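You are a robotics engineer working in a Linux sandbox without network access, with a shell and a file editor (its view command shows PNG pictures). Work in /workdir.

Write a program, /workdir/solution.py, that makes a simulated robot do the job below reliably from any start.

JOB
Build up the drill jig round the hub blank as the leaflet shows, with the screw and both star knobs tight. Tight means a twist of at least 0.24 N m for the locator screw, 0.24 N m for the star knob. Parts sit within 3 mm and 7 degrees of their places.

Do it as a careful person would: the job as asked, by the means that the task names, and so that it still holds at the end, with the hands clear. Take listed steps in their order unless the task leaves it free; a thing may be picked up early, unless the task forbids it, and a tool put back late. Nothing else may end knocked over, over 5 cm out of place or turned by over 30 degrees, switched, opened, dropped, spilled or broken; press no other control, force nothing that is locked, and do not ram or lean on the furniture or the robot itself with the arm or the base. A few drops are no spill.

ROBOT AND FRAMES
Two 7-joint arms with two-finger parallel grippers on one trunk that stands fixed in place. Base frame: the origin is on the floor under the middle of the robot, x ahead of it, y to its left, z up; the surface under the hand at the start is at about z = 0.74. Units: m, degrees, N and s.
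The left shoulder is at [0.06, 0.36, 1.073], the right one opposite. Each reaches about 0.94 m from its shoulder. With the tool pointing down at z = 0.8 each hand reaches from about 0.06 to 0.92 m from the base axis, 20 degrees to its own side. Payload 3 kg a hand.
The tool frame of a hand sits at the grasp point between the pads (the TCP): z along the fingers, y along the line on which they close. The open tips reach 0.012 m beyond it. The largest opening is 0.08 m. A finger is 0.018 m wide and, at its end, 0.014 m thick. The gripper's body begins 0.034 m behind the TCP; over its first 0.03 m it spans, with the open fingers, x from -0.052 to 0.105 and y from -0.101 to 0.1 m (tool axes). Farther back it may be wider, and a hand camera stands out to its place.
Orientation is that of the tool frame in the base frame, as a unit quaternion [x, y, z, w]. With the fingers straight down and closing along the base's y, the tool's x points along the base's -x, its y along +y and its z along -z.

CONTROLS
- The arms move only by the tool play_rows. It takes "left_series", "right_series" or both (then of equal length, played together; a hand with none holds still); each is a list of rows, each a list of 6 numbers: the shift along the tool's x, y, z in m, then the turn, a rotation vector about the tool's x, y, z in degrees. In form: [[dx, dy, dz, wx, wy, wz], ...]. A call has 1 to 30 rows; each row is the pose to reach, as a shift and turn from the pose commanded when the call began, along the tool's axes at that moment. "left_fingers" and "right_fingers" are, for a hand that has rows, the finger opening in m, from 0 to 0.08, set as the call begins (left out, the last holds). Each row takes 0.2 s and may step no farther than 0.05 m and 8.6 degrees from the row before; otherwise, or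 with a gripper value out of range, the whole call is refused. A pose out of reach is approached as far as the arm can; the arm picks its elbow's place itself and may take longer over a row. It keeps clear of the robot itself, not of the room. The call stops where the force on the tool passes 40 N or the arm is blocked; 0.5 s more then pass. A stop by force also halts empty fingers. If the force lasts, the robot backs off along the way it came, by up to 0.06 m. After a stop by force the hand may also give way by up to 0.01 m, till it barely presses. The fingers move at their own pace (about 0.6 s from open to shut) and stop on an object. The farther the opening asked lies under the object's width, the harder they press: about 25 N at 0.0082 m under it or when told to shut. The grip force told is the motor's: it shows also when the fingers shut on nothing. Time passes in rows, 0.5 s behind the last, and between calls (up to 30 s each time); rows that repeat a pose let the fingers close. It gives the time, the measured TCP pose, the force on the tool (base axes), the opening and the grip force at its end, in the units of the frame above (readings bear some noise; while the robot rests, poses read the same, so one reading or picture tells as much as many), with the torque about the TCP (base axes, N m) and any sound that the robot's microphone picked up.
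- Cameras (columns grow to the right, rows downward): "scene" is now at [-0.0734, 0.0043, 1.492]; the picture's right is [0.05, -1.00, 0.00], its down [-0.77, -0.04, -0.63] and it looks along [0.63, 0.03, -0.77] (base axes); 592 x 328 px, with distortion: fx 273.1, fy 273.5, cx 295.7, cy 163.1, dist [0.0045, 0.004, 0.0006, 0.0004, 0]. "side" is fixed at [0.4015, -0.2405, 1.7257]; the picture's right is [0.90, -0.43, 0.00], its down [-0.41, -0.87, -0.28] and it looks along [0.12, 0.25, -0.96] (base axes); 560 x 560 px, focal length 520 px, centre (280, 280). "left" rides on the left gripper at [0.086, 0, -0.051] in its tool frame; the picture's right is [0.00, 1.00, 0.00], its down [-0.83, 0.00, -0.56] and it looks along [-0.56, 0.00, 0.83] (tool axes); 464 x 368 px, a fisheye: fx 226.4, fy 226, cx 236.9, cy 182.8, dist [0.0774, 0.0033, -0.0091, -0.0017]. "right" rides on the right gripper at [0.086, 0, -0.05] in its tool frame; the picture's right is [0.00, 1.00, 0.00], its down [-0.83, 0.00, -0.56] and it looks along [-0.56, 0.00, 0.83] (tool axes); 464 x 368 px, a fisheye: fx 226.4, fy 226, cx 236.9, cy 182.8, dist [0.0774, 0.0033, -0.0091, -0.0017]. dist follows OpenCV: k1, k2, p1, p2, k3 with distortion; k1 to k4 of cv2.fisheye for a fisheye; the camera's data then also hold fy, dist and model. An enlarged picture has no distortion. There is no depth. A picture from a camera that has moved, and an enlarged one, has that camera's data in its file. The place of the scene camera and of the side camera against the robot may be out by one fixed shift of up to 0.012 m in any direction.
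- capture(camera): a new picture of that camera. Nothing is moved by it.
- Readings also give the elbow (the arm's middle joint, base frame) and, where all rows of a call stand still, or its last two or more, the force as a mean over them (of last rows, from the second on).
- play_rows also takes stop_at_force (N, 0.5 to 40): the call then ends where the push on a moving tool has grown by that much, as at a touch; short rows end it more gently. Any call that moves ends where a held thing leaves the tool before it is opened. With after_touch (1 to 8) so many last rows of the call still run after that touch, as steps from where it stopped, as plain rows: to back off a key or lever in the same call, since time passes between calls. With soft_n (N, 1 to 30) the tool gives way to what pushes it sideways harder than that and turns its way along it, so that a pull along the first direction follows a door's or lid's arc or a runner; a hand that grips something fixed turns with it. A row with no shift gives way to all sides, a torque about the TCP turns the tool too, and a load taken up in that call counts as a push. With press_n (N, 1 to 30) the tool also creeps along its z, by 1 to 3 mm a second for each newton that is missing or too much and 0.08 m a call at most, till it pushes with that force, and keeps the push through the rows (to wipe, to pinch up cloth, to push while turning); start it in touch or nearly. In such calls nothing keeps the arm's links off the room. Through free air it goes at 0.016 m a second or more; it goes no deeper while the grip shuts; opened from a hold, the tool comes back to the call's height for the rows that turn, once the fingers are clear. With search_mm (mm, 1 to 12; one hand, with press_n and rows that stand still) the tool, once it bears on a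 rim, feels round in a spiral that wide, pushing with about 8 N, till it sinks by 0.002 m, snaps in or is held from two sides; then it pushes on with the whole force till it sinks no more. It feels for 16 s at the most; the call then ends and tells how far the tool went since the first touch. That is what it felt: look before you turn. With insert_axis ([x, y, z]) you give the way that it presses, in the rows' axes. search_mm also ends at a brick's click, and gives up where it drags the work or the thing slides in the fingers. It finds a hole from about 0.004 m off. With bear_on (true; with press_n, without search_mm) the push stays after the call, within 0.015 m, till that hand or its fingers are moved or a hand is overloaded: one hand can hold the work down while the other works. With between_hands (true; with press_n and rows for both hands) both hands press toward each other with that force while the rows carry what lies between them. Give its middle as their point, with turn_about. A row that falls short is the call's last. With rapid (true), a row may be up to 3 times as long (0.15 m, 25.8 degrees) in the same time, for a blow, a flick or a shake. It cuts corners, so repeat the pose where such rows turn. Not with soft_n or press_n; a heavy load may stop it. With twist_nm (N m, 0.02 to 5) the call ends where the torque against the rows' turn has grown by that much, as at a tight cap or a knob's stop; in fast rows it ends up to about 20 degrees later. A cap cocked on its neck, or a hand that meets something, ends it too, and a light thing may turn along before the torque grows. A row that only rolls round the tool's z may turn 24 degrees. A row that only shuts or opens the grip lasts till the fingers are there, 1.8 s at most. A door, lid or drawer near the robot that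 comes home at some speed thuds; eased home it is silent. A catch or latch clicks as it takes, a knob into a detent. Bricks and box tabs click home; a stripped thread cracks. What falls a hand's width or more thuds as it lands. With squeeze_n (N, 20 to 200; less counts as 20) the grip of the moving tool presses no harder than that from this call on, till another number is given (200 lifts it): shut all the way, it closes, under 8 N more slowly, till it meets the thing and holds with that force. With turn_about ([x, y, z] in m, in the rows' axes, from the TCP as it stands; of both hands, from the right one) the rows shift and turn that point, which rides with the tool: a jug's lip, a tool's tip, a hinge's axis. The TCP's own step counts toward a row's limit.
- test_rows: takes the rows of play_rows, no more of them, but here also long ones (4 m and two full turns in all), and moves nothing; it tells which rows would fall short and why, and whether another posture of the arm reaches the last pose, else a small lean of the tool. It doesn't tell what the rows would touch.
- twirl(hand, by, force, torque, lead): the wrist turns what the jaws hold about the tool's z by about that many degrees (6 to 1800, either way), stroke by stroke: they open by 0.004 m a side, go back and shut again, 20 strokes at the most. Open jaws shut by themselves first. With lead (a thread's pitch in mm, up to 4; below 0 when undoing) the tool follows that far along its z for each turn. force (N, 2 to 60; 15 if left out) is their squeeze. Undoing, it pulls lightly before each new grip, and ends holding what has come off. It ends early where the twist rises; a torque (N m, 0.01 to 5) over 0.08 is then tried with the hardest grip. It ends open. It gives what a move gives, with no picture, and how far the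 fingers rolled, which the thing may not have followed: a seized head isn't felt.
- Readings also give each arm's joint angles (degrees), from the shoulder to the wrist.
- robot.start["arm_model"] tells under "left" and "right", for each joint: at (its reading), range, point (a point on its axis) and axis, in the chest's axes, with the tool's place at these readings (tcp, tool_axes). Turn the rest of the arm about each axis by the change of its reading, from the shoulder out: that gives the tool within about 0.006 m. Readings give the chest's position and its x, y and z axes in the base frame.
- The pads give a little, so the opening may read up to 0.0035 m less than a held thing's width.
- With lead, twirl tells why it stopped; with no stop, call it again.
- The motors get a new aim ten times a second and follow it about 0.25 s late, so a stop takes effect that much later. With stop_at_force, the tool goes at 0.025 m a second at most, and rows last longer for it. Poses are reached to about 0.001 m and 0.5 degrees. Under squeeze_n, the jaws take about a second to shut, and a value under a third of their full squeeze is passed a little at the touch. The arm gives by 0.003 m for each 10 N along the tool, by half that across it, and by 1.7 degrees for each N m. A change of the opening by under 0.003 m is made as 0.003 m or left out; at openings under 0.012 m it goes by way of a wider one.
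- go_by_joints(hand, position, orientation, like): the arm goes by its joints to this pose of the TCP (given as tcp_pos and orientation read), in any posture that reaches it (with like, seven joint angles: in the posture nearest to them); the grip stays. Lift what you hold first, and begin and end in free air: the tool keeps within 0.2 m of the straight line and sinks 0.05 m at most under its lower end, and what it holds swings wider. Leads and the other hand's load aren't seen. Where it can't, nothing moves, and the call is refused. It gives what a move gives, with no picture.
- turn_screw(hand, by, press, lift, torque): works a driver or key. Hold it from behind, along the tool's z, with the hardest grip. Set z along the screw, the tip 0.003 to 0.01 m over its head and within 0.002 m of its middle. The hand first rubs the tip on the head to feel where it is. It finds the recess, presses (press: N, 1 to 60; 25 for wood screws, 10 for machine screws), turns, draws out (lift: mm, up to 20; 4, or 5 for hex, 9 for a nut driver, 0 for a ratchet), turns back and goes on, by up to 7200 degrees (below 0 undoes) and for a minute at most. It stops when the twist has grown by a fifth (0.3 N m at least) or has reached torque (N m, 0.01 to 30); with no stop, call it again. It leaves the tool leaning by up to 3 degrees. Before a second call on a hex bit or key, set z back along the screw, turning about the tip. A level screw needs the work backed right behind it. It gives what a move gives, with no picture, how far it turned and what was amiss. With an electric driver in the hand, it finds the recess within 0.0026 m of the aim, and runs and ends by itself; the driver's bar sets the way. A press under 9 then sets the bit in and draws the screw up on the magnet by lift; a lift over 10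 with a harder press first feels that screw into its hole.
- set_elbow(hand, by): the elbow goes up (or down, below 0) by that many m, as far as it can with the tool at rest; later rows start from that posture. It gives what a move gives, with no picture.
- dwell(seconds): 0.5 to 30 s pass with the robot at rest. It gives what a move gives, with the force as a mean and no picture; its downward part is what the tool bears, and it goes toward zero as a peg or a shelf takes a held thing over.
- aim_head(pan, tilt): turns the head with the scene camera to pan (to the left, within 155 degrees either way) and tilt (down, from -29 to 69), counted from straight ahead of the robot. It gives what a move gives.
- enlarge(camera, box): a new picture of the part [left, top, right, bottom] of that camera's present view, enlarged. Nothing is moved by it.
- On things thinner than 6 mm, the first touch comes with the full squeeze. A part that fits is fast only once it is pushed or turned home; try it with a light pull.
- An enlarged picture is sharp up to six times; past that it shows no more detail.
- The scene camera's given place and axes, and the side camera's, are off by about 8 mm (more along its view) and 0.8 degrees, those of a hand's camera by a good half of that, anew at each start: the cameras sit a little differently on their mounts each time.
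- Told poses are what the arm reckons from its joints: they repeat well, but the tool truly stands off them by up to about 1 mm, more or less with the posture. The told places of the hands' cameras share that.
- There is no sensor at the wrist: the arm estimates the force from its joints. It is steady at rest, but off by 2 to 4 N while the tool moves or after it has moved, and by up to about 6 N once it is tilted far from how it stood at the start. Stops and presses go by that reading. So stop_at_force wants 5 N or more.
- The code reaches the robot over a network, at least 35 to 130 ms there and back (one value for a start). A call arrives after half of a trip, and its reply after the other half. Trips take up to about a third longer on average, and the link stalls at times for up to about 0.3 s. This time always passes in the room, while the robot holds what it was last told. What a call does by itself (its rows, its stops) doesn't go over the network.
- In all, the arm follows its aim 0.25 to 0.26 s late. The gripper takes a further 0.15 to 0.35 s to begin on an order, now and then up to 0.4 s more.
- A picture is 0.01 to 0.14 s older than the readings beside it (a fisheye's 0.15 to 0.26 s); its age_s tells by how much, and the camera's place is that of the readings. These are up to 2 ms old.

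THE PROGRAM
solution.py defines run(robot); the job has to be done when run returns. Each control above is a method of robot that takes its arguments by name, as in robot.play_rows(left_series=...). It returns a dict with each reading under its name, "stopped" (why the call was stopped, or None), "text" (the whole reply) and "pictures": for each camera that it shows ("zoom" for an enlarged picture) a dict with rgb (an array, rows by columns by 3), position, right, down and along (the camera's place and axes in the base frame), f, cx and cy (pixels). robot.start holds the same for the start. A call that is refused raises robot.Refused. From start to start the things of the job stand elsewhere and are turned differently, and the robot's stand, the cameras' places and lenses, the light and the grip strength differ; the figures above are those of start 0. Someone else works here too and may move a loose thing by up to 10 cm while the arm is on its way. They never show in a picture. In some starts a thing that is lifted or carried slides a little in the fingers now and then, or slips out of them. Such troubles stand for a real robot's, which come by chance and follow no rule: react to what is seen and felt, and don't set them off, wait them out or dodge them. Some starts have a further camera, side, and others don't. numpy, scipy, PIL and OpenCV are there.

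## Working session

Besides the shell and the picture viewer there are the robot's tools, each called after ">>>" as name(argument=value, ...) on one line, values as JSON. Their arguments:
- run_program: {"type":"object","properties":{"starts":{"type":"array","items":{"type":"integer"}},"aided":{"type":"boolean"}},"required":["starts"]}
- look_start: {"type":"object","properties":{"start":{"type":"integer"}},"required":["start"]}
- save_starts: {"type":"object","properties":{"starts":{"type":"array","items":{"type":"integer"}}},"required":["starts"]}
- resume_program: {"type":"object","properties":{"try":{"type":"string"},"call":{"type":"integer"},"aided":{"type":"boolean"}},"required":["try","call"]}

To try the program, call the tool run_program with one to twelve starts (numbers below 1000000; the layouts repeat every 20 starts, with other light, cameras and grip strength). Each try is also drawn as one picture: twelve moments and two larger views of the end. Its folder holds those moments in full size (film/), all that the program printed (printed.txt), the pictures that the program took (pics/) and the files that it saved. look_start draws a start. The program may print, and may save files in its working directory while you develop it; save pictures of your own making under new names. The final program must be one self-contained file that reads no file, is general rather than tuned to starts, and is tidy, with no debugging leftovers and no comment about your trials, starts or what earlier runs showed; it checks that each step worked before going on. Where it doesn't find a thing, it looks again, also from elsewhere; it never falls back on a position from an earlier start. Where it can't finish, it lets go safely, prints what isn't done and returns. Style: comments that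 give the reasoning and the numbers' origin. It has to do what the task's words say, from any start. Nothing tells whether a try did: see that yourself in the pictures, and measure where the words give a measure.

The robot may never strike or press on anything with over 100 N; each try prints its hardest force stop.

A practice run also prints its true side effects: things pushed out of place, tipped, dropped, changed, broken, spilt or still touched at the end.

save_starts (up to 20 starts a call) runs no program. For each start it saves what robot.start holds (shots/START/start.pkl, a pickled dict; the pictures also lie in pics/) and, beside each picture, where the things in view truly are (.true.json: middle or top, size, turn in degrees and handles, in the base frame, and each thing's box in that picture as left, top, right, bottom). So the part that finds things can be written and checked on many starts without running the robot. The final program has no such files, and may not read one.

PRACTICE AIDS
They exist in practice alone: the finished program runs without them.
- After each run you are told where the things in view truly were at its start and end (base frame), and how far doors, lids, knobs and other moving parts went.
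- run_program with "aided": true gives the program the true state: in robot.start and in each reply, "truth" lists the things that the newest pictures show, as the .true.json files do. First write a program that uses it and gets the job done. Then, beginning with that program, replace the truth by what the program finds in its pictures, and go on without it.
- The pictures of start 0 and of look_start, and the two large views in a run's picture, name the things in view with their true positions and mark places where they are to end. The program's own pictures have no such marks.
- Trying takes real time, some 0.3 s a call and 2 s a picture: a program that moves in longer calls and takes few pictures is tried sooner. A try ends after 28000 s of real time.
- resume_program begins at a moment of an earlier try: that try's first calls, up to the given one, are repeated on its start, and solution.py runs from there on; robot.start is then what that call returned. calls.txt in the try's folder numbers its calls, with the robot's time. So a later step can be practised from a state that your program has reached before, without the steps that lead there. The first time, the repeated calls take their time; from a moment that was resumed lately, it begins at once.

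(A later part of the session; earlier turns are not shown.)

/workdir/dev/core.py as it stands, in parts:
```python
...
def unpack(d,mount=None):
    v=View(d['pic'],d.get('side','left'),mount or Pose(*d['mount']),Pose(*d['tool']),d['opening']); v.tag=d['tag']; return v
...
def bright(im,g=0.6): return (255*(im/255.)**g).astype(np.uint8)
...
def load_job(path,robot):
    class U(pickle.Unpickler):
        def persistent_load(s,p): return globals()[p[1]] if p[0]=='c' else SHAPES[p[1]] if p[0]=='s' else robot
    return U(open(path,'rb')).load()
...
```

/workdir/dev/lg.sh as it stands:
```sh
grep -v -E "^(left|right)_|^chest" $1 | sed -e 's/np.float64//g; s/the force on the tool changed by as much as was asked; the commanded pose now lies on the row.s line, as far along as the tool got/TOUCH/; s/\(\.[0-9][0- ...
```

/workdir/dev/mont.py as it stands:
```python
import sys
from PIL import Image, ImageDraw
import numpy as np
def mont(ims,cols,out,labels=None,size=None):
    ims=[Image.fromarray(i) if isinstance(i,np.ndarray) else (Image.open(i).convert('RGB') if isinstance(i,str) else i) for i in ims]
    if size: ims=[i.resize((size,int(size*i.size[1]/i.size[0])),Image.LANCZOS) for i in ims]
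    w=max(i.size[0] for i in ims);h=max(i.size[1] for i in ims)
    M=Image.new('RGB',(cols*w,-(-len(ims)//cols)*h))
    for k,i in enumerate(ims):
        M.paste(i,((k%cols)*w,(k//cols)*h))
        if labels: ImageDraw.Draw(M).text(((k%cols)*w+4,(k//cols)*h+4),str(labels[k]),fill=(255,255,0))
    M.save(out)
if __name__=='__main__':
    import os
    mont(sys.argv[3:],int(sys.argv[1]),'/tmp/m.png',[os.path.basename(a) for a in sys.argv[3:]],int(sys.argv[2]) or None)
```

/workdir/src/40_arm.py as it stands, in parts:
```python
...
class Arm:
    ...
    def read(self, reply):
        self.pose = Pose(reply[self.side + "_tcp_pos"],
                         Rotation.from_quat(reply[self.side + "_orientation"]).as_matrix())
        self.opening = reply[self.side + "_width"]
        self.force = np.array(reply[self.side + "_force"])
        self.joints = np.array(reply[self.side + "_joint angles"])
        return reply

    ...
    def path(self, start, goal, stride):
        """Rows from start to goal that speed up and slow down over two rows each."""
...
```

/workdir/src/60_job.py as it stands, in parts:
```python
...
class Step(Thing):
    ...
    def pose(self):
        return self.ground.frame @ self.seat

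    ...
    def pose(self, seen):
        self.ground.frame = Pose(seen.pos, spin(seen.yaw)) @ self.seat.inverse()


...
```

View /workdir/runs/016_start404/film.png

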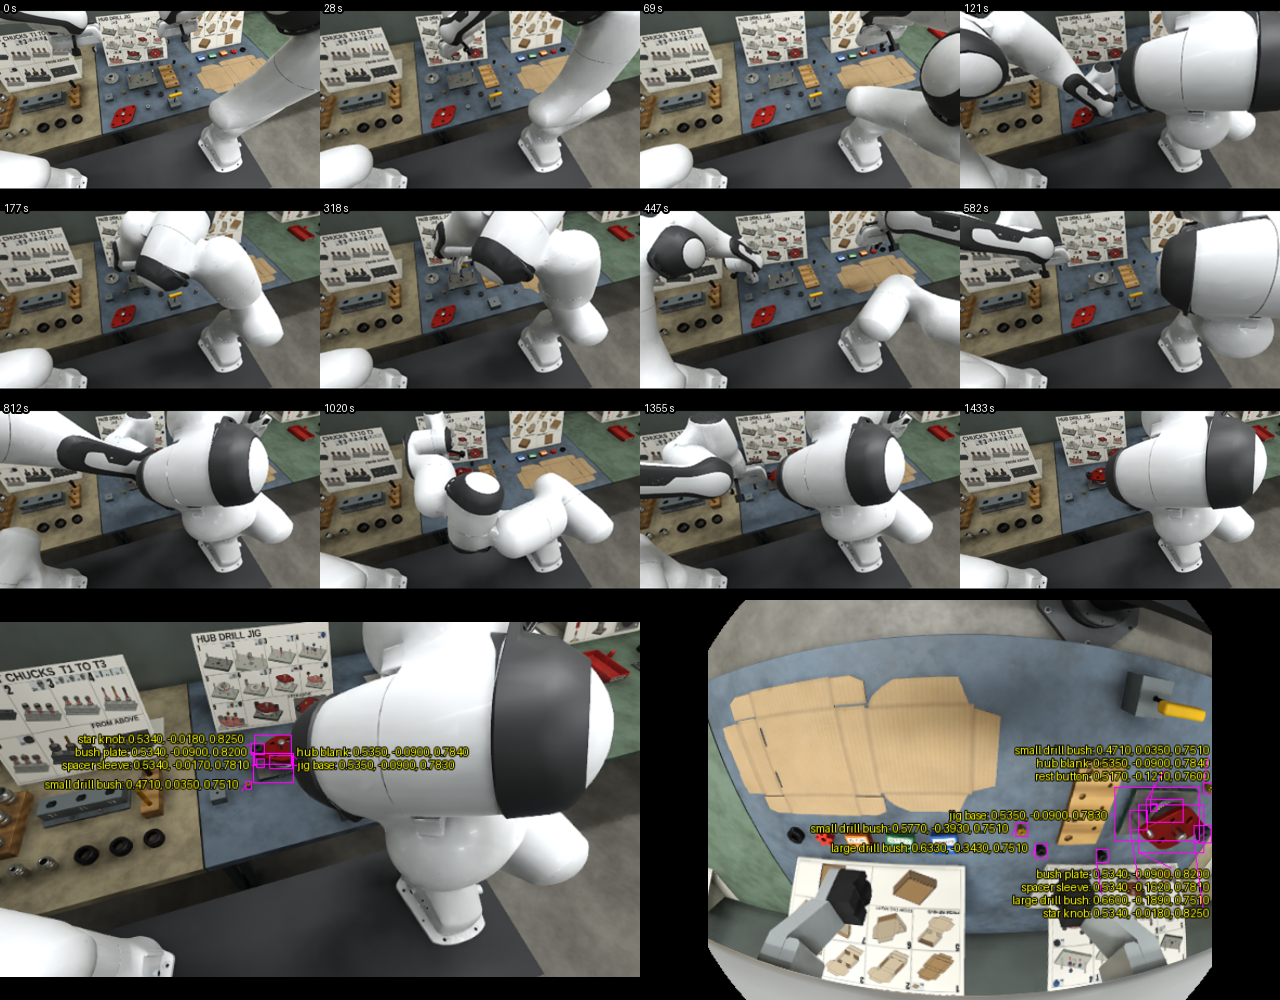

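```bash
cd /workdir && ls runs/016_start404 runs/016_start404/film; sed -n '360,420p' runs/016_start404/calls.txt | cut -c1-200; ls runs/016_start406/ov | sed -n 90,125p
```

```text
runs/016_start404:
calls.txt
film
film.png
log.txt
ov
pics
printed.txt
solution.py
state
survey014.pkl
survey132.pkl
survey182.pkl
survey188.pkl
survey205.pkl

runs/016_start404/film:
00_0s.png
01_28s.png
02_69s.png
03_121s.png
04_177s.png
05_318s.png
06_447s.png
07_582s.png
08_812s.png
09_1020s.png
10_1355s.png
11_1433s.png
360 740.2 s play_rows
361 740.2 s enlarge
362 743.3 s play_rows
363 743.4 s enlarge
364 745.5 s play_rows
365 745.5 s enlarge
366 746.8 s play_rows
367 748.1 s play_rows
368 750.3 s play_rows
369 752.1 s play_rows
370 753.4 s play_rows
371 757.6 s play_rows
372 757.7 s enlarge
373 759.7 s play_rows
374 759.8 s enlarge
375 761.6 s play_rows
376 761.7 s enlarge
377 763.7 s play_rows
378 763.7 s enlarge
379 765.5 s play_rows
380 765.6 s enlarge
381 767.6 s play_rows
382 767.7 s enlarge
383 770.5 s play_rows
384 773.3 s play_rows
385 773.4 s enlarge
386 775.5 s play_rows
387 775.6 s enlarge
388 777.4 s play_rows
389 777.5 s enlarge
390 779.5 s play_rows
391 779.6 s enlarge
392 781.4 s play_rows
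393 781.4 s enlarge
394 782.7 s play_rows
395 784.5 s play_rows
396 785.2 s play_rows
397 788.0 s play_rows
398 788.1 s enlarge
399 790.1 s play_rows
400 790.2 s enlarge
401 792.0 s play_rows
402 792.0 s enlarge
403 794.0 s play_rows
404 794.1 s enlarge
405 795.9 s play_rows
406 796.0 s enlarge
407 798.0 s play_rows
408 798.0 s enlarge
409 799.4 s play_rows
410 803.4 s play_rows
411 803.5 s enlarge
412 805.5 s play_rows
413 805.6 s enlarge
414 807.4 s play_rows
415 807.5 s enlarge
416 809.4 s play_rows
417 809.5 s enlarge
418 812.0 s play_rows
419 812.1 s enlarge
420 814.1 s play_rows
044_see_host.jpg
045.pkl
045_inspect.jpg
046.pkl
046_inspect.jpg
047.pkl
047_look_closely.jpg
048.pkl
048_look_closely.jpg
049.pkl
049_close_in.jpg
050.pkl
050_close_in.jpg
051.pkl
051_see_held.jpg
052.pkl
052_see_held.jpg
053.pkl
053_see_held.jpg
054.pkl
054_see_host.jpg
055.pkl
055_see_held.jpg
056.pkl
056_see_held.jpg
057.pkl
057_see_held.jpg
058.pkl
058_see_host.jpg
059.pkl
059_see_held.jpg
060.pkl
060_see_held.jpg
061.pkl
061_see_held.jpg
062.pkl
```

```bash
cd /workdir && cat > /tmp/j.py <<'E'
exec(open('/workdir/dev/core.py').read())
import sys
for run in sys.argv[1:]:
    print(run)
    for f in sorted(glob.glob(f'/workdir/runs/{run}/state/*.pkl')):
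        j=load_job(f,None)
        print(f[-7:-4],*[f'{a.joints.round().astype(int)} {a.pose.pos.round(2)}' for a in j.arms])
E
python3 /tmp/j.py 016_start404 016_start412 012_start316; python3 -c "
import pickle
s=pickle.load(open('/workdir/shots/0/start.pkl','rb')) if __import__('os').path.exists('/workdir/shots/0/start.pkl') else None
print(s['arm_model'] if s else 'none')"; ls shots
```

```text
016_start404
000 [ 18  -2   6 127   0  55  23] [0.54 0.15 1.03] [  3  -7   5 137   1  50   7] [ 0.53 -0.3   1.01]
029 [ 22  27  25 101 -13  55  22] [ 0.53 -0.09  0.96] [-26 -41   0 159   0  62 -26] [ 0.35 -0.5   1.05]
054 [ -5 -43 -20 158 -15  64 -13] [0.35 0.5  1.05] [-49 -64  41 173  39  70 -44] [ 0.3  -0.42  0.99]
075 [ 44  37   0 103   0  40 -17] [ 0.54 -0.09  0.83] [-65 -50  36 157  29  69 -51] [ 0.35 -0.5   1.05]
102 [  3 -45 -27 158 -20  66  -8] [0.35 0.5  1.05] [-82 -55 110 123  67  58  32] [ 0.53 -0.09  0.84]
121 [  3 -45 -27 158 -20  66  -8] [0.35 0.5  1.05] [-88 -29 117 129  45  42 -63] [ 0.53 -0.09  0.9 ]
134 [  3 -45 -27 158 -20  66  -8] [0.35 0.5  1.05] [ -16  -39   60  174   57   42 -102] [ 0.31 -0.23  0.89]
157 [  3 -45 -27 158 -20  66  -8] [0.35 0.5  1.05] [-99 -46 126 117  53  46  -6] [ 0.57 -0.09  0.82]
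178 [  3 -45 -27 158 -20  66  -8] [0.35 0.5  1.05] [-83 -52 116 122  64  51  63] [ 0.52 -0.06  0.82]
198 [  3 -45 -27 158 -20  66  -8] [0.35 0.5  1.05] [-105  -29  136  132   39   32  -70] [ 0.52 -0.12  0.82]
220 [ 48  36  -4 103   4  41 -49] [ 0.54 -0.09  0.84] [-147   65  130  155  -45   82   14] [ 0.35 -0.5   1.05]
315 [ 15 -50 -37 157 -30  70   0] [0.35 0.5  1.05] [-10  37  47 117 -40  43 -18] [ 0.53 -0.02  0.85]
336 [ 15 -50 -37 157 -30  70   0] [0.35 0.5  1.05] [-28  26  48 133 -36  34 -23] [ 0.53 -0.16  0.85]
359 [ 88  48 -53 100  45  56  16] [ 0.54 -0.09  0.87] [-58 -47  30 158  23  67 -45] [ 0.35 -0.5   1.05]
518 [ 33 -64 -51 155 -45  81  14] [0.35 0.5  1.05] [-88 -40 120 117  45  50 -91] [ 0.53 -0.02  0.88]
640 [ 28 -60 -48 156 -41  77  10] [0.35 0.5  1.05] [-35 -88  48 172  48  93 -29] [ 0.28 -0.31  1.01]
016_start412
000 [14 20  4 98 -2 62 19] [0.68 0.16 1.03] [  2 -15   4 132   1  63   5] [ 0.52 -0.32  1.09]
029 [24 42 12 73 -9 66  7] [ 0.69 -0.04  0.96] [-22 -41  -4 159  -3  62 -23] [ 0.35 -0.5   1.05]
069 [ -4 -43 -20 159 -16  64 -13] [0.35 0.5  1.05] [-34  11  30 160  24   4 -68] [ 0.45 -0.39  0.81]
091 [ 34  53  -2  75   2  53 -28] [ 0.69 -0.04  0.82] [-53 -45  26 158  20  65 -42] [ 0.35 -0.5   1.05]
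116 [ 23  51  14  76 -14  55 -49] [ 0.68 -0.04  0.84] [-53 -45  26 158  20  65 -42] [ 0.35 -0.5   1.05]
199 [ 12  42  29  74 -18  68 -88] [ 0.68 -0.04  0.99] [-53 -45  26 158  20  65 -42] [ 0.35 -0.5   1.05]
213 [-21 -40  -5 159  -3  62 -23] [0.35 0.5  1.05] [-53 -45  26 158  20  65 -42] [ 0.35 -0.5   1.05]
012_start316
000 [  1 -10   1 134   0  56   2] [0.54 0.34 1.05] [ 37 -11   6 135   1  57  42] [ 0.41 -0.04  1.05]
029 [  4  14  22 118  -7  48   0] [0.59 0.11 0.96] [ -4 -43 -21 158 -16  64 -13] [ 0.35 -0.5   1.05]
092 [-13 -41 -12 159  -9  62 -19] [0.35 0.5  1.05] [ 28 -36   3 166   2  50  29] [ 0.33 -0.2   0.98]
114 [ 15  28  10 120  -9  33 -29] [0.58 0.11 0.83] [  3 -45 -28 158 -21  65  -8] [ 0.35 -0.5   1.05]
249 [-13 -42 -13 159  -9  62 -18] [0.35 0.5  1.05] [ 28  45  16  89 -15  49 -35] [0.58 0.11 0.84]
332 [ 44  11 -20 118   2  52 106] [0.59 0.12 0.99] [-16 -41 -10 159  -7  62 -20] [ 0.35 -0.5   1.05]
{'left': {'at': [16.27, -4.19, 6.93, 137.52, 0.76, 46.76, 22.8], 'range': [[-164.0, 164.0], [-99.0, 99.0], [-164.0, 164.0], [6.0, 174.0], [-164.0, 164.0], [-33.0, 179.0], [-209.0, 119.0]], 'point': [[0.06, 0.36, 0.0], [0.06, 0.36, 0.0], [0.0379, 0.3665, 0.3152], [0.1135, 0.334, 0.3211], [0.4229, 0.2034, 0.1174], [0.4229, 0.2034, 0.1174], [0.5038, 0.1695, 0.0102]], 'axis': [[0.0, 0.0, -1.0], [0.2802, 0.9599, 0.0], [0.0701, -0.0205, -0.9973], [0.3937, 0.9192, 0.0088], [-0.6706, 0.2807, 0.6867], [0.3854, 0.9227, -0.0008], [0.0023, -0.0001, 1.0]], 'slides': [False, False, False, False, False, False, False], 'tcp': [0.5036, 0.1696, -0.0898], 'tool_axes': [[-1.0, -0.0022, 0.0023], [-0.0022, 1.0, 0.0001], [-0.0023, 0.0001, -1.0]]}, 'right': {'at': [5.97, -21.2, 7.05, 149.73, 3.24, 51.29, 10.54], 'range': [[-164.0, 164.0], [-99.0, 99.0], [-164.0, 164.0], [6.0, 174.0], [-164.0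, 164.0], [-33.0, 179.0], [-209.0, 119.0]], 'point': [[0.06, -0.36, 0.0], [0.06, -0.36, 0.0], [-0.0537, -0.3719, 0.2946], [0.0212, -0.3539, 0.3242], [0.3659, -0.2851, 0.1488], [0.3659, -0.2851, 0.1488], [0.4525, -0.2691, 0.042]], 'axis': [[0.0, 0.0, 1.0], [-0.104, 0.9946, 0.0], [-0.3597, -0.0376, 0.9323], [-0.217, 0.9752, -0.0444], [0.7681, 0.1425, -0.6243], [-0.1827, 0.9832, -0.0003], [0.0014, -0.0001, -1.0]], 'slides': [False, False, False, False, False, False, False], 'tcp': [0.4527, -0.2691, -0.058], 'tool_axes': [[-1.0, 0.0003, -0.0014], [0.0003, 1.0, -0.0001], [0.0014, -0.0001, -1.0]]}}
0
1
10
11
12
13
14
15
16
17
18
19
2
3
4
5
6
7
8
9
```

```bash
cd /workdir && python3 dev/mont.py 3 520 runs/016_start406/ov/05[0357]_*.jpg runs/016_start406/ov/05[18]_*.jpg
```

```text
(no output)
```

View /tmp/m.png

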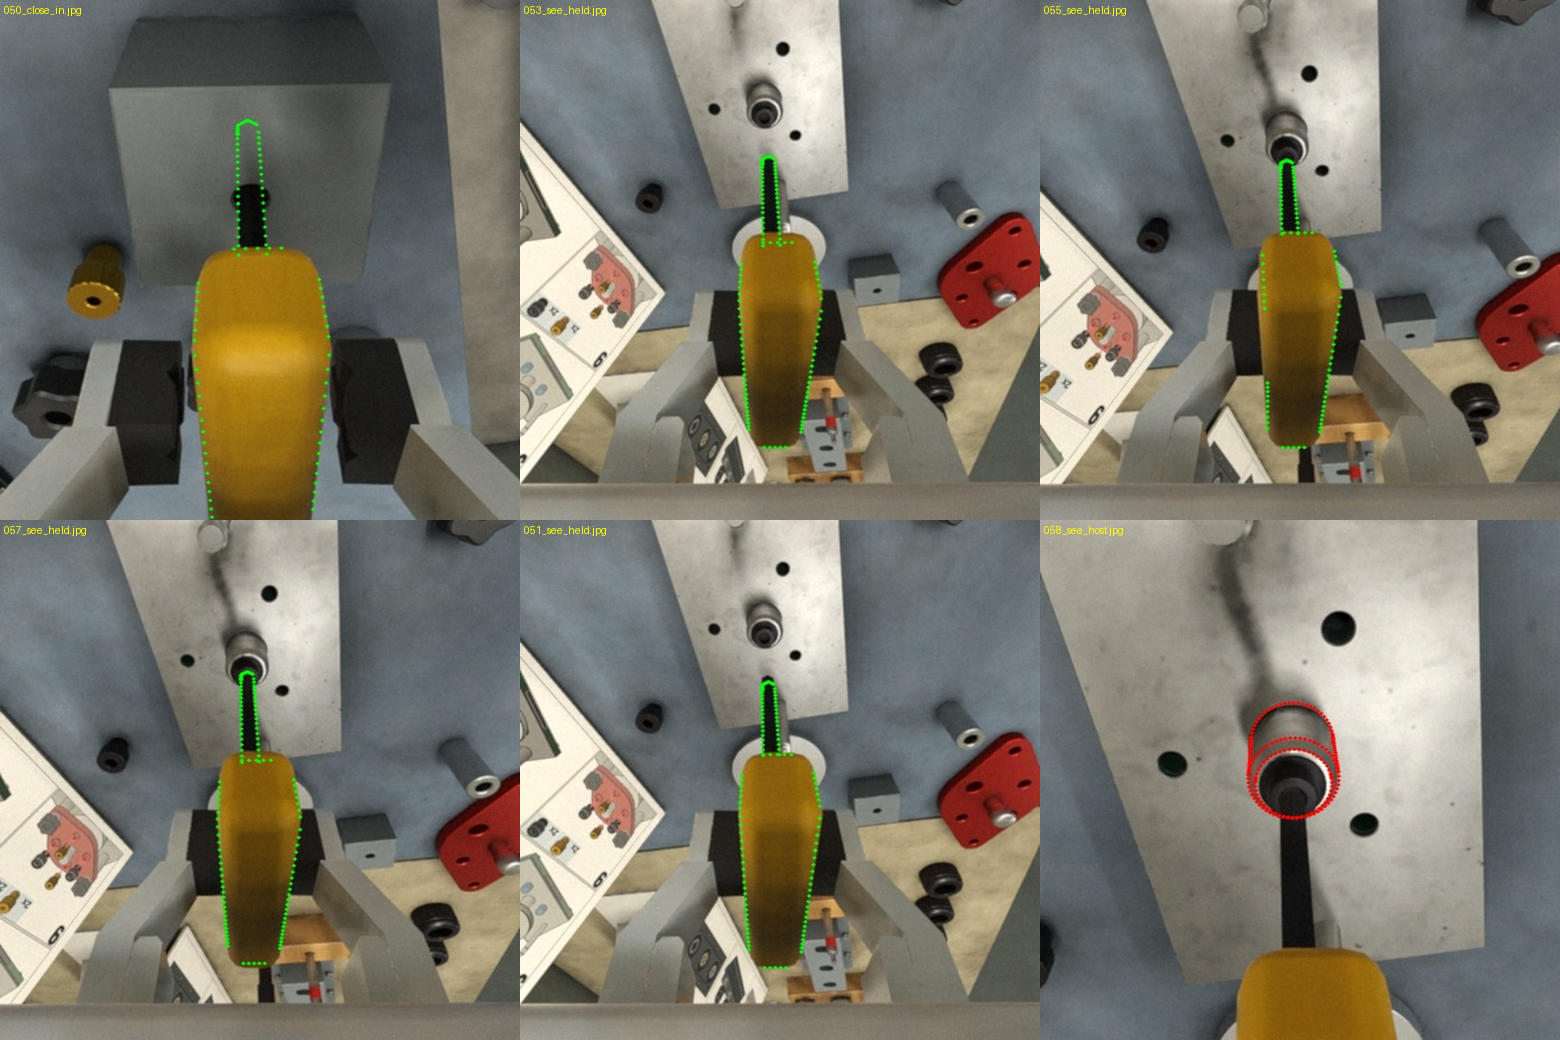

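```bash
cd /workdir && cat dev/x1.py dev/x2.py; for r in 013 014 015; do echo "#### $r"; sh dev/lg.sh runs/${r}_start301/log.txt 300 | grep -v "^   \[" | head -70; done
```

```text
def body(robot):
    job=load_job('/workdir/runs/012_start301/state/116.pkl',robot)
    arm=job.arms[0]; step=job.steps[2]
    def tr(name='locator screw'):
        r=robot.capture(camera='left'); 
        return [(t['centre'],t['yaw']) for t in r['truth'] if t['name']==name]
    def show(tag,r): print(tag,'tq',r['left_wrist_torque'],'F',r['left_force'],'w',r['left_width'],r['left_finger_force'],'yaw',round(arm.coordinates(arm.pose)[6],1),r['stopped'])
    print(tr(),arm.joints)
    arm.move(arm.aim.raised(-45*MM),stride=8*MM,rest=1)
    arm.move(arm.aim.spun(30),rest=1)
    show('open',arm.play([arm.aim]*2))
    show('shut',arm.play([arm.aim]*3,fingers=0))
    show('shut200',arm.play([arm.aim]*6,fingers=0,squeeze_n=200))
    for k in range(12):
        show(f'+{k}',arm.play([arm.aim.spun(-3)]*3)); 
        if k%3==2: print(tr())
    for k in range(10):
        show(f'-{k}',arm.play([arm.aim.spun(3)]*3)); 
        if k%3==2: print(tr())
    print(tr())
    for tq in (0.12,0.3,0.45):
        show('twirl',arm.work(robot.twirl,by=90,force=20,torque=tq,lead=1.25)); print(tq,tr())
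def run(robot): dev_run(robot,body)
def body(robot):
    job=load_job('/workdir/runs/012_start301/state/116.pkl',robot); job.rack.entry=33*MM
    arm=job.arms[0]; screw=job.steps[2]; R=job.arms[1]
    def snap(a,p,span,tag,things=()):
        v=a.look(p,span); note(tag,[v],list(things),0); return v
    def tr(name='locator screw'):
        return [(t['centre'],t['yaw']) for t in robot.capture(camera='left')['truth'] if t['name'] in(name,'jig base')]
    top=screw.pose.out(UP*SCREW.height)
    arm=job.fetch(KEY)
    def raw():
        h=arm.held.pose; print('raw tip',h.out(UP*KEY.tip)/MM,'grip',h.out(UP*KEY.grip)/MM,h.axis)
    head=Step(KEY,height=(screw.seat.pos[2]+SCREW.height-KEY.tip)/MM,host=screw.host)
    goal=job.line_up(arm,head); raw()
    spot=Step(KEY,level(0.028,60),20-KEY.tip/MM,job.base)
    arm.move(goal.moved(spot.pose.pos-head.pose.pos).raised(45*MM),stride=10*MM)
    g=goal.moved(spot.pose.pos-head.pose.pos); print('frame',job.base.pose.pos)
    arm.move(g.raised(8*MM),stride=10*MM,rest=1)
    for k in range(14):
        r=arm.play([g.raised((2-k*0.5)*MM)]*3); print(k,'dz',(arm.pose.pos-g.pos)/MM,arm.force,'tipz',arm.pose.out(arm.held.pose.out(UP*KEY.tip))[2])
        if abs(arm.force[2])>7: break
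    snap(arm,spot.pose.out(UP*KEY.tip),0.02,'touch',[Thing(KEY,arm.pose@arm.held.pose)])
    arm.move(goal.moved(spot.pose.pos-head.pose.pos).raised(45*MM),stride=10*MM)
    for k in range(2):
        goal=job.line_up(arm,head); raw()
        arm.settle(goal.raised(4*MM))
        snap(arm,top,0.03,'over',[screw,Thing(KEY,arm.pose@arm.held.pose)])
        r=arm.work(robot.turn_screw, by=1080, press=10, lift=5, torque=TIGHT); print('end',(arm.pose.pos-goal.pos)/MM,arm.coordinates(arm.pose),arm.force,r['left_wrist_torque'],tr())
        snap(arm,top,0.03,'after',[screw])
        arm.move(arm.aim.raised(15 * MM), stride=4 * MM)
    job.attempt(job.return_key)
def run(robot): dev_run(robot,body)
#### 013
[([0.685, 0.01, 0.77], -81.0)] [ 20.2  45.6  10.9  85.8  -9.3  49.  -24. ]
open tq [-0.17, -0.02, 0.03] F [-1.2, 1.1, 0.8] w 0.0233 0.1 yaw -28.0 None
shut tq [-0.15, 0.01, 0.04] F [-0.2, 2.2, 1.0] w 0.0118 40.8 yaw -28.0 None
shut200 tq [-0.18, 0.02, 0.02] F [0.1, 2.7, 0.9] w 0.0118 41.6 yaw -28.0 None
+0 tq [0.01, 0.1, 0.03] F [0.5, 0.9, 0.2] w 0.0118 40.7 yaw -30.7 None
+1 tq [0.02, 0.13, 0.1] F [0.5, 0.5, 0.3] w 0.0118 41.6 yaw -33.6 None
+2 tq [0.05, 0.12, 0.06] F [0.6, 0.1, -0.9] w 0.0118 40.8 yaw -36.8 None
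[([0.685, 0.01, 0.77], -81.0)]
+3 tq [-0.12, 0.14, 0.09] F [-0.5, 2.7, 0.8] w 0.0115 41.1 yaw -39.8 None
+4 tq [0.14, 0.02, -0.07] F [-0.9, -0.2, 0.2] w 0.0107 41.6 yaw -43.0 None
+5 tq [-0.13, 0.01, 0.01] F [-1.7, 1.8, 2.0] w 0.0107 40.7 yaw -46.2 None
[([0.685, 0.01, 0.77], -80.0)]
+6 tq [-0.01, 0.21, 0.06] F [0.4, 1.0, 1.9] w 0.0104 40.8 yaw -48.9 None
+7 tq [0.0, 0.1, 0.19] F [1.8, -0.1, 1.8] w 0.0104 41.3 yaw -51.7 None
+8 tq [0.05, 0.0, 0.17] F [-1.0, -0.4, 5.2] w 0.0104 40.7 yaw -54.8 None
[([0.685, 0.01, 0.77], -84.0)]
+9 tq [0.11, 0.02, 0.22] F [-1.0, 0.4, 4.3] w 0.0104 41.2 yaw -57.5 None
+10 tq [0.02, 0.13, 0.3] F [-0.8, 2.3, 4.9] w 0.0104 41.1 yaw -60.7 None
+11 tq [0.09, 0.03, 0.38] F [1.0, -2.1, 1.8] w 0.0107 41.1 yaw -63.5 None
[([0.685, 0.01, 0.77], -90.0)]
-0 tq [0.06, 0.2, 0.09] F [2.5, -1.1, 2.7] w 0.0104 41.0 yaw -61.0 None
-1 tq [-0.02, 0.19, -0.06] F [0.5, -0.1, 3.6] w 0.0104 40.9 yaw -58.3 None
-2 tq [0.12, 0.1, -0.1] F [0.9, -2.2, 2.8] w 0.0104 40.7 yaw -55.2 None
[([0.685, 0.01, 0.77], -87.0)]
-3 tq [0.07, 0.26, -0.05] F [0.7, 0.5, 3.6] w 0.0104 41.6 yaw -52.1 None
-4 tq [0.13, 0.12, 0.01] F [-0.2, 0.0, 4.3] w 0.0104 41.1 yaw -49.1 None
-5 tq [-0.16, 0.01, -0.01] F [-2.3, 2.5, 5.6] w 0.0104 41.1 yaw -46.1 None
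[([0.685, 0.01, 0.77], -78.0)]
-6 tq [-0.08, 0.11, 0.01] F [0.6, 0.3, 1.8] w 0.0104 41.3 yaw -43.1 None
-7 tq [-0.05, 0.12, -0.03] F [1.0, 1.1, 2.4] w 0.0104 41.0 yaw -40.1 None
-8 tq [-0.11, 0.09, -0.02] F [0.1, 0.9, 1.7] w 0.0104 40.4 yaw -37.1 None
[([0.685, 0.01, 0.77], -69.0)]
-9 tq [-0.11, 0.23, 0.03] F [0.2, 1.8, 2.8] w 0.0104 40.6 yaw -33.9 None
[([0.685, 0.01, 0.771], -66.0)]
   >> twirl 364.6 the twist at the wrist rose to the torque asked for | fingers rolled: 12.0 / strokes: 2 / stopped: the twist at the wrist rose to the torque asked for
twirl tq [-0.18, -0.07, 0.11] F [-0.8, 1.0, 0.7] w 0.0189 0.0 yaw -49.1 the twist at the wrist rose to the torque asked for
0.12 [([0.685, 0.01, 0.77], -79.0)]
   >> twirl 374.1 None | fingers rolled: 90.0 / strokes: 2
twirl tq [-0.03, 0.09, 0.09] F [0.0, 0.3, -0.6] w 0.0192 0.1 yaw -139.3 None
0.3 [([0.685, 0.01, 0.77], -83.0)]
   >> twirl 382.9 None | fingers rolled: 90.0 / strokes: 2
twirl tq [-0.1, -0.02, 0.01] F [-1.2, 0.4, 0.0] w 0.0207 0.0 yaw -229.2 None
0.45 [([0.685, 0.01, 0.77], -83.0)]
real 137.8795 {'capture': [12, 18.8420], 'play_rows': [27, 66.2189], 'twirl': [3, 52.7421]}
#### 014
   pick left hex key at [ 0.4743 -0.1902  0.7963] tilt 0 hand [   0.   -0.    0. -100.] cost 0.0
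   seized [  0.3778   0.     102.014 ] 179.9 0.0155
   held [ -1.2405  -0.5222 101.5585] 179.9 0.0155
   held [ -0.9647  -0.8987 101.413 ] 179.9 0.0155
raw [-0.9785 -0.6004 97.8502] [ 0.2451 -0.1556 -1.1412] [ 0.0124  0.0045 -0.9999] 0.4967
raw [-0.823  -0.5381 97.8032] [ 0.7437  0.5627 -1.1783] [ 0.0158  0.0111 -0.9998] 0.8490
0 dz [-0.1276 -0.243   4.5325] [0.6 1.3 0.2]
1 dz [-0.0276 -0.243   4.6325] [0.9 1.1 0. ]
2 dz [-0.0276  0.757   3.6325] [ 1.4 -0.1 -0.6]
3 dz [-0.0276 -0.043   2.2325] [ 0.7  0.4 -0.3]
4 dz [-0.0276 -0.043   2.3325] [ 0.5  0.1 -0.5]
5 dz [-0.1276 -0.143   1.1325] [0.3 0.4 0.2]
6 dz [-0.0276 -0.043   0.9325] [-0.1  0.5 -0.9]
7 dz [-0.0276 -0.043  -0.6675] [-0.6  1.2 -1.2]
8 dz [ 0.0724 -0.043  -0.4675] [-0.6  1.1 -1.2]
9 dz [-0.0276 -0.043  -1.0675] [-0.2  0.2  0.7]
10 dz [ 0.0724 -0.043  -2.1675] [0.3 1.  0. ]
11 dz [ 0.0724 -0.043  -2.1675] [0.1 1.4 0. ]
raw [-0.6949 -0.5726 97.9206] [ 0.6269  0.529  -1.0644] [ 0.0134  0.0111 -0.9998] 0.8628
   held [ -0.7964  -0.994  100.8802] 179.0 0.0155
   held [ -0.849   -0.3743 101.0442] 179.0 0.0155
raw [-0.9337 -0.3124 98.1523] [ 0.4962  0.5924 -0.8332] [ 0.0144  0.0091 -0.9999] 0.7435
touch d [ 0.4718  0.0191 -4.9611] F [-0.1  0.5  3.6] yaw -70.3
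raw [ 0.502  -0.4693 97.8169] [ 1.1516  0.5801 -1.1754] [ 0.0066  0.0106 -0.9999] 0.7890
   >> play_rows 368.6 None | left joints allow a turn about the tool's z of: [180.0, -190.0]
turn0 d [ 0.1718 -0.7809 -5.0611] F [0.4 2.  4.1] yaw -78.2
[-0.17, 0.16, 0.01]
raw [ 1.2421 -0.5305 97.2805] [ 1.5667  0.7544 -1.7106] [ 0.0033  0.013  -0.9999] 0.8089
[  0.6848   0.0098   0.8851   1.3001  -0.7618   0.     -78.2322]
real 99.7845 {'enlarge': [27, 35.4536], 'play_rows': [27, 62.2407]}
#### 015
   pick left hex key at [ 0.4743 -0.1902  0.7963] tilt 0 hand [   0.   -0.    0. -100.] cost 0.0
   seized [ -0.8689   0.     102.8982] 179.7 0.0155
   held [ -0.2054   0.4009 102.0635] 179.7 0.0155
   held [ -0.4041   0.3881 101.9403] 179.9 0.0155
raw tip [-0.4138  0.4035 94.9403] grip [-0.5452  0.6125 -0.0594] [-0.0014  0.0022 -1.    ]
frame [0.6852 0.0112 0.7403]
0 dz [-0.146  -0.092   2.0907] [-0.8  0.7  0.7] tipz 0.7623
1 dz [-0.246  -0.092   1.9907] [-0.9  0.9  0.5] tipz 0.7622
2 dz [-0.246  -0.092   0.7907] [ 0.2 -0.7  0. ] tipz 0.7610
3 dz [-0.246  -0.092   0.7907] [ 0.1 -0.7  0.1] tipz 0.7610
4 dz [ 0.754   0.008  -0.1093] [-0.4 -0.3  1. ] tipz 0.7601
5 dz [-0.246   0.208  -0.4093] [-0.2  0.2  0.1] tipz 0.7598
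6 dz [-0.446  -0.192  -0.7093] [-0.2 -0.1 -0.6] tipz 0.7595
7 dz [ 0.554  -0.292  -0.9093] [-1.6  0.5  1.5] tipz 0.7593
8 dz [ 0.554  -0.292  -0.9093] [-1.2  0.4  1.6] tipz 0.7593
9 dz [ 0.154   0.108  -0.9093] [-0.6 -0.7  4.9] tipz 0.7593
10 dz [ 0.154   0.208  -0.9093] [-0.7 -0.7  8.5] tipz 0.7593
   held [ -0.2523   0.5211 101.5497] 179.8 0.0155
   held [  0.4346   0.4842 101.7191] 179.6 0.0155
raw tip [ 0.3877  0.4963 94.7192] grip [-0.2495  0.6599 -0.2785] [-0.0067  0.0017 -1.    ]
   >> turn_screw 423.9 the twist has grown | turned: 34.0 / stopped: the twist has grown
end [ 0.0803  0.2091 -3.3048] [   0.6849    0.011     0.8817   -0.4362    0.4369    0.     -133.6931] [1.6 1.  0.7] [-0.17, 0.27, 0.07] [([0.685, 0.01, 0.783], -90.0), ([0.685, 0.01, 0.77], -100.0)]
   held [  0.6555  -0.3577 101.5032] 179.3 0.0155
   held [  0.6511  -0.1857 101.5596] 179.5 0.0155
raw tip [ 0.6012 -0.1483 94.5599] grip [-0.0763  0.359  -0.4363] [-0.0071  0.0053 -1.    ]
   >> turn_screw 442.7 the twist has grown | turned: 0.0 / stopped: the twist has grown
end [ 1.1072 -0.5764 -4.7602] [  0.686    0.0108   0.8815  -0.6824   0.4373   0.     -81.5631] [1.2 0.5 0.6] [-0.15, 0.28, -0.03] [([0.685, 0.01, 0.783], -90.0), ([0.685, 0.01, 0.77], -108.0)]
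== return_key call 57 t 444.2
   held [  0.9596  -0.0562 101.7522] 179.2 0.0155
   held [  1.1971   0.4164 101.8114] 179.2 0.0155
   down [0.1942 0.0243 0.4344] [0.5 1.8 0.6]
real 285.0396 {'play_rows': [42, 111.6280], 'enlarge': [24, 33.0544], 'turn_screw': [2, 133.6438], 'capture': [2, 4.6843]}
```

```bash
cd /workdir && grep -n -E "turn_screw|twirl" runs/016_start412/calls.txt runs/016_start416/calls.txt| head -30;  sh dev/lg.sh runs/016_start416/log.txt 220 | grep -E ">>|see_host" | tail -22; sh dev/lg.sh runs/016_start412/log.txt 220 | grep -E "twirl|turned to"
```

```text
runs/016_start412/calls.txt:109:109 255.5 s twirl
runs/016_start412/calls.txt:111:111 307.4 s twirl
runs/016_start412/calls.txt:113:113 342.2 s twirl
runs/016_start412/calls.txt:135:135 389.9 s turn_screw
runs/016_start412/calls.txt:148:148 412.5 s turn_screw
runs/016_start412/calls.txt:161:161 435.6 s turn_screw
runs/016_start412/calls.txt:174:174 459.0 s turn_screw
runs/016_start412/calls.txt:185:185 482.5 s turn_screw
runs/016_start412/calls.txt:196:196 506.2 s turn_screw
runs/016_start416/calls.txt:111:111 266.2 s twirl
runs/016_start416/calls.txt:113:113 302.9 s twirl
runs/016_start416/calls.txt:133:133 349.5 s turn_screw
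runs/016_start416/calls.txt:146:146 372.6 s turn_screw
runs/016_start416/calls.txt:159:159 395.6 s turn_screw
runs/016_start416/calls.txt:172:172 418.6 s turn_screw
runs/016_start416/calls.txt:184:184 441.6 s turn_screw
runs/016_start416/calls.txt:196:196 495.4 s turn_screw
   >> twirl 302.9 the twist at the wrist rose to the torque asked for | fingers rolled: 312.0 / strokes: 4 / stopped: the twist at the wrist rose to the torque asked for
   [53] see_host fit 0.67 [([0.5835, 0.1109, 0.7563], (0.2))]
   [63] see_host fit 0.68 [([0.5843, 0.1109, 0.7559], (0.2))]
   [67] see_host fit 0.69 [([0.5842, 0.1106, 0.756], (0.2))]
   >> turn_screw 349.5 the grip bears no more twist | turned: 5.0 / stopped: the grip bears no more twist
   [71] see_host fit 0.66 [([0.5846, 0.1106, 0.7553], (0.2))]
   [75] see_host fit 0.67 [([0.5845, 0.1105, 0.7559], (0.2))]
   >> turn_screw 372.6 the grip bears no more twist | turned: 5.0 / stopped: the grip bears no more twist
   [79] see_host fit 0.66 [([0.5845, 0.1104, 0.7551], (0.2))]
   [83] see_host fit 0.67 [([0.5845, 0.1104, 0.7553], (0.2))]
   >> turn_screw 395.6 the grip bears no more twist | turned: 5.0 / stopped: the grip bears no more twist
   [87] see_host fit 0.65 [([0.5828, 0.1113, 0.7545], (0.2))]
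   [91] see_host fit 0.67 [([0.5827, 0.1113, 0.7556], (0.2))]
   >> turn_screw 418.6 the grip bears no more twist | turned: 19.0 / stopped: the grip bears no more twist
   [95] see_host fit 0.65 [([0.5801, 0.1117, 0.7542], (0.2))]
   [99] see_host fit 0.66 [([0.5801, 0.112, 0.7558], (0.2))]
   >> turn_screw 441.6 the grip bears no more twist | turned: 5.0 / stopped: the grip bears no more twist
   [103] see_host fit 0.66 [([0.5784, 0.1123, 0.7549], (0.2))]
   [107] see_host fit 0.66 [([0.5784, 0.1122, 0.7556], (0.2))]
   >> turn_screw 495.4 the grip bears no more twist | turned: 5.0 / stopped: the grip bears no more twist
   [111] see_host fit 0.73 [([0.3825, -0.0908, 0.7401], (69.0))]
   [115] see_host fit 0.60 [([0.3826, -0.0908, 0.7401], (69.0))]
   >> twirl 255.5 None | fingers rolled: 1060.0 / strokes: 7
   >> twirl 307.4 the grip shut on nothing | fingers rolled: 440.0 / strokes: 4 / stopped: the grip shut on nothing
   >> twirl 342.2 the twist at the wrist rose to the torque asked for | fingers rolled: 144.0 / strokes: 5 / stopped: the twist at the wrist rose to the torque asked for
   turned to [-0.8169 -0.508   2.2458]
real 899.3542 {'play_rows': [128, 347.6662], 'enlarge': [76, 106.0188], 'twirl': [3, 228.3916], 'turn_screw': [6, 136.6012]}
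```

```bash
cd /workdir && cat > /tmp/s.py <<'E'
exec(open('/workdir/dev/core.py').read())
import sys
V=[unpack(d) for d in pickle.load(open(sys.argv[1],'rb'))]
ims=[]
for k,v in enumerate(V):
    cv2.imwrite(f'/tmp/sv{k:02d}.jpg',bright(v.rgb,0.8)[...,::-1]); print(k,v.side,v.tool.pos)
E
ls runs/016_start404/*.pkl; python3 /tmp/s.py runs/016_start404/survey182.pkl; python3 dev/mont.py 4 420 /tmp/sv*.jpg;  sh dev/lg.sh runs/016_start404/log.txt 1000 | grep identified | sed -n 4,5p
```

```text
runs/016_start404/survey014.pkl
runs/016_start404/survey132.pkl
runs/016_start404/survey182.pkl
runs/016_start404/survey188.pkl
runs/016_start404/survey205.pkl
0 right [ 0.5791 -0.2015  0.9845]
1 right [ 0.5771 -0.391   0.9851]
2 right [ 0.4382 -0.3909  0.9852]
3 right [ 0.4392 -0.2002  0.9854]
4 right [ 0.2979 -0.201   0.9853]
5 right [ 0.2982 -0.3917  0.985 ]
6 left [ 0.5792 -0.0411  0.9839]
7 left [0.5775 0.1497 0.9854]
8 left [0.4384 0.1491 0.9847]
9 left [ 0.4378 -0.0413  0.9849]
10 left [ 0.2981 -0.041   0.9843]
11 left [0.2993 0.149  0.9851]
   identified 7 of 7 [('hex key', 0.308, -0.233, 0.796, 0), ('small dri', 0.577, -0.393, 0.752, 0), ('small dri', 0.471, 0.035, 0.751, 0), ('large dri', 0.633, -0.343, 0.75, 0), ('star knob', 0.429, -0.098, 0.752, 0), ('large dri', 0.659, -0.189, 0.752, 0), ('star knob', 0.239, -0.283, 0.756, 90)]
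   identified 7 of 7 [('hex key', 0.306, -0.231, 0.801, 0), ('small dri', 0.577, -0.393, 0.752, 0), ('star knob', 0.43, -0.099, 0.75, 0), ('small dri', 0.471, 0.035, 0.751, 0), ('large dri', 0.633, -0.343, 0.751, 0), ('large dri', 0.66, -0.189, 0.751, 0), ('star knob', 0.371, 0.302, 0.768, 58)]
```

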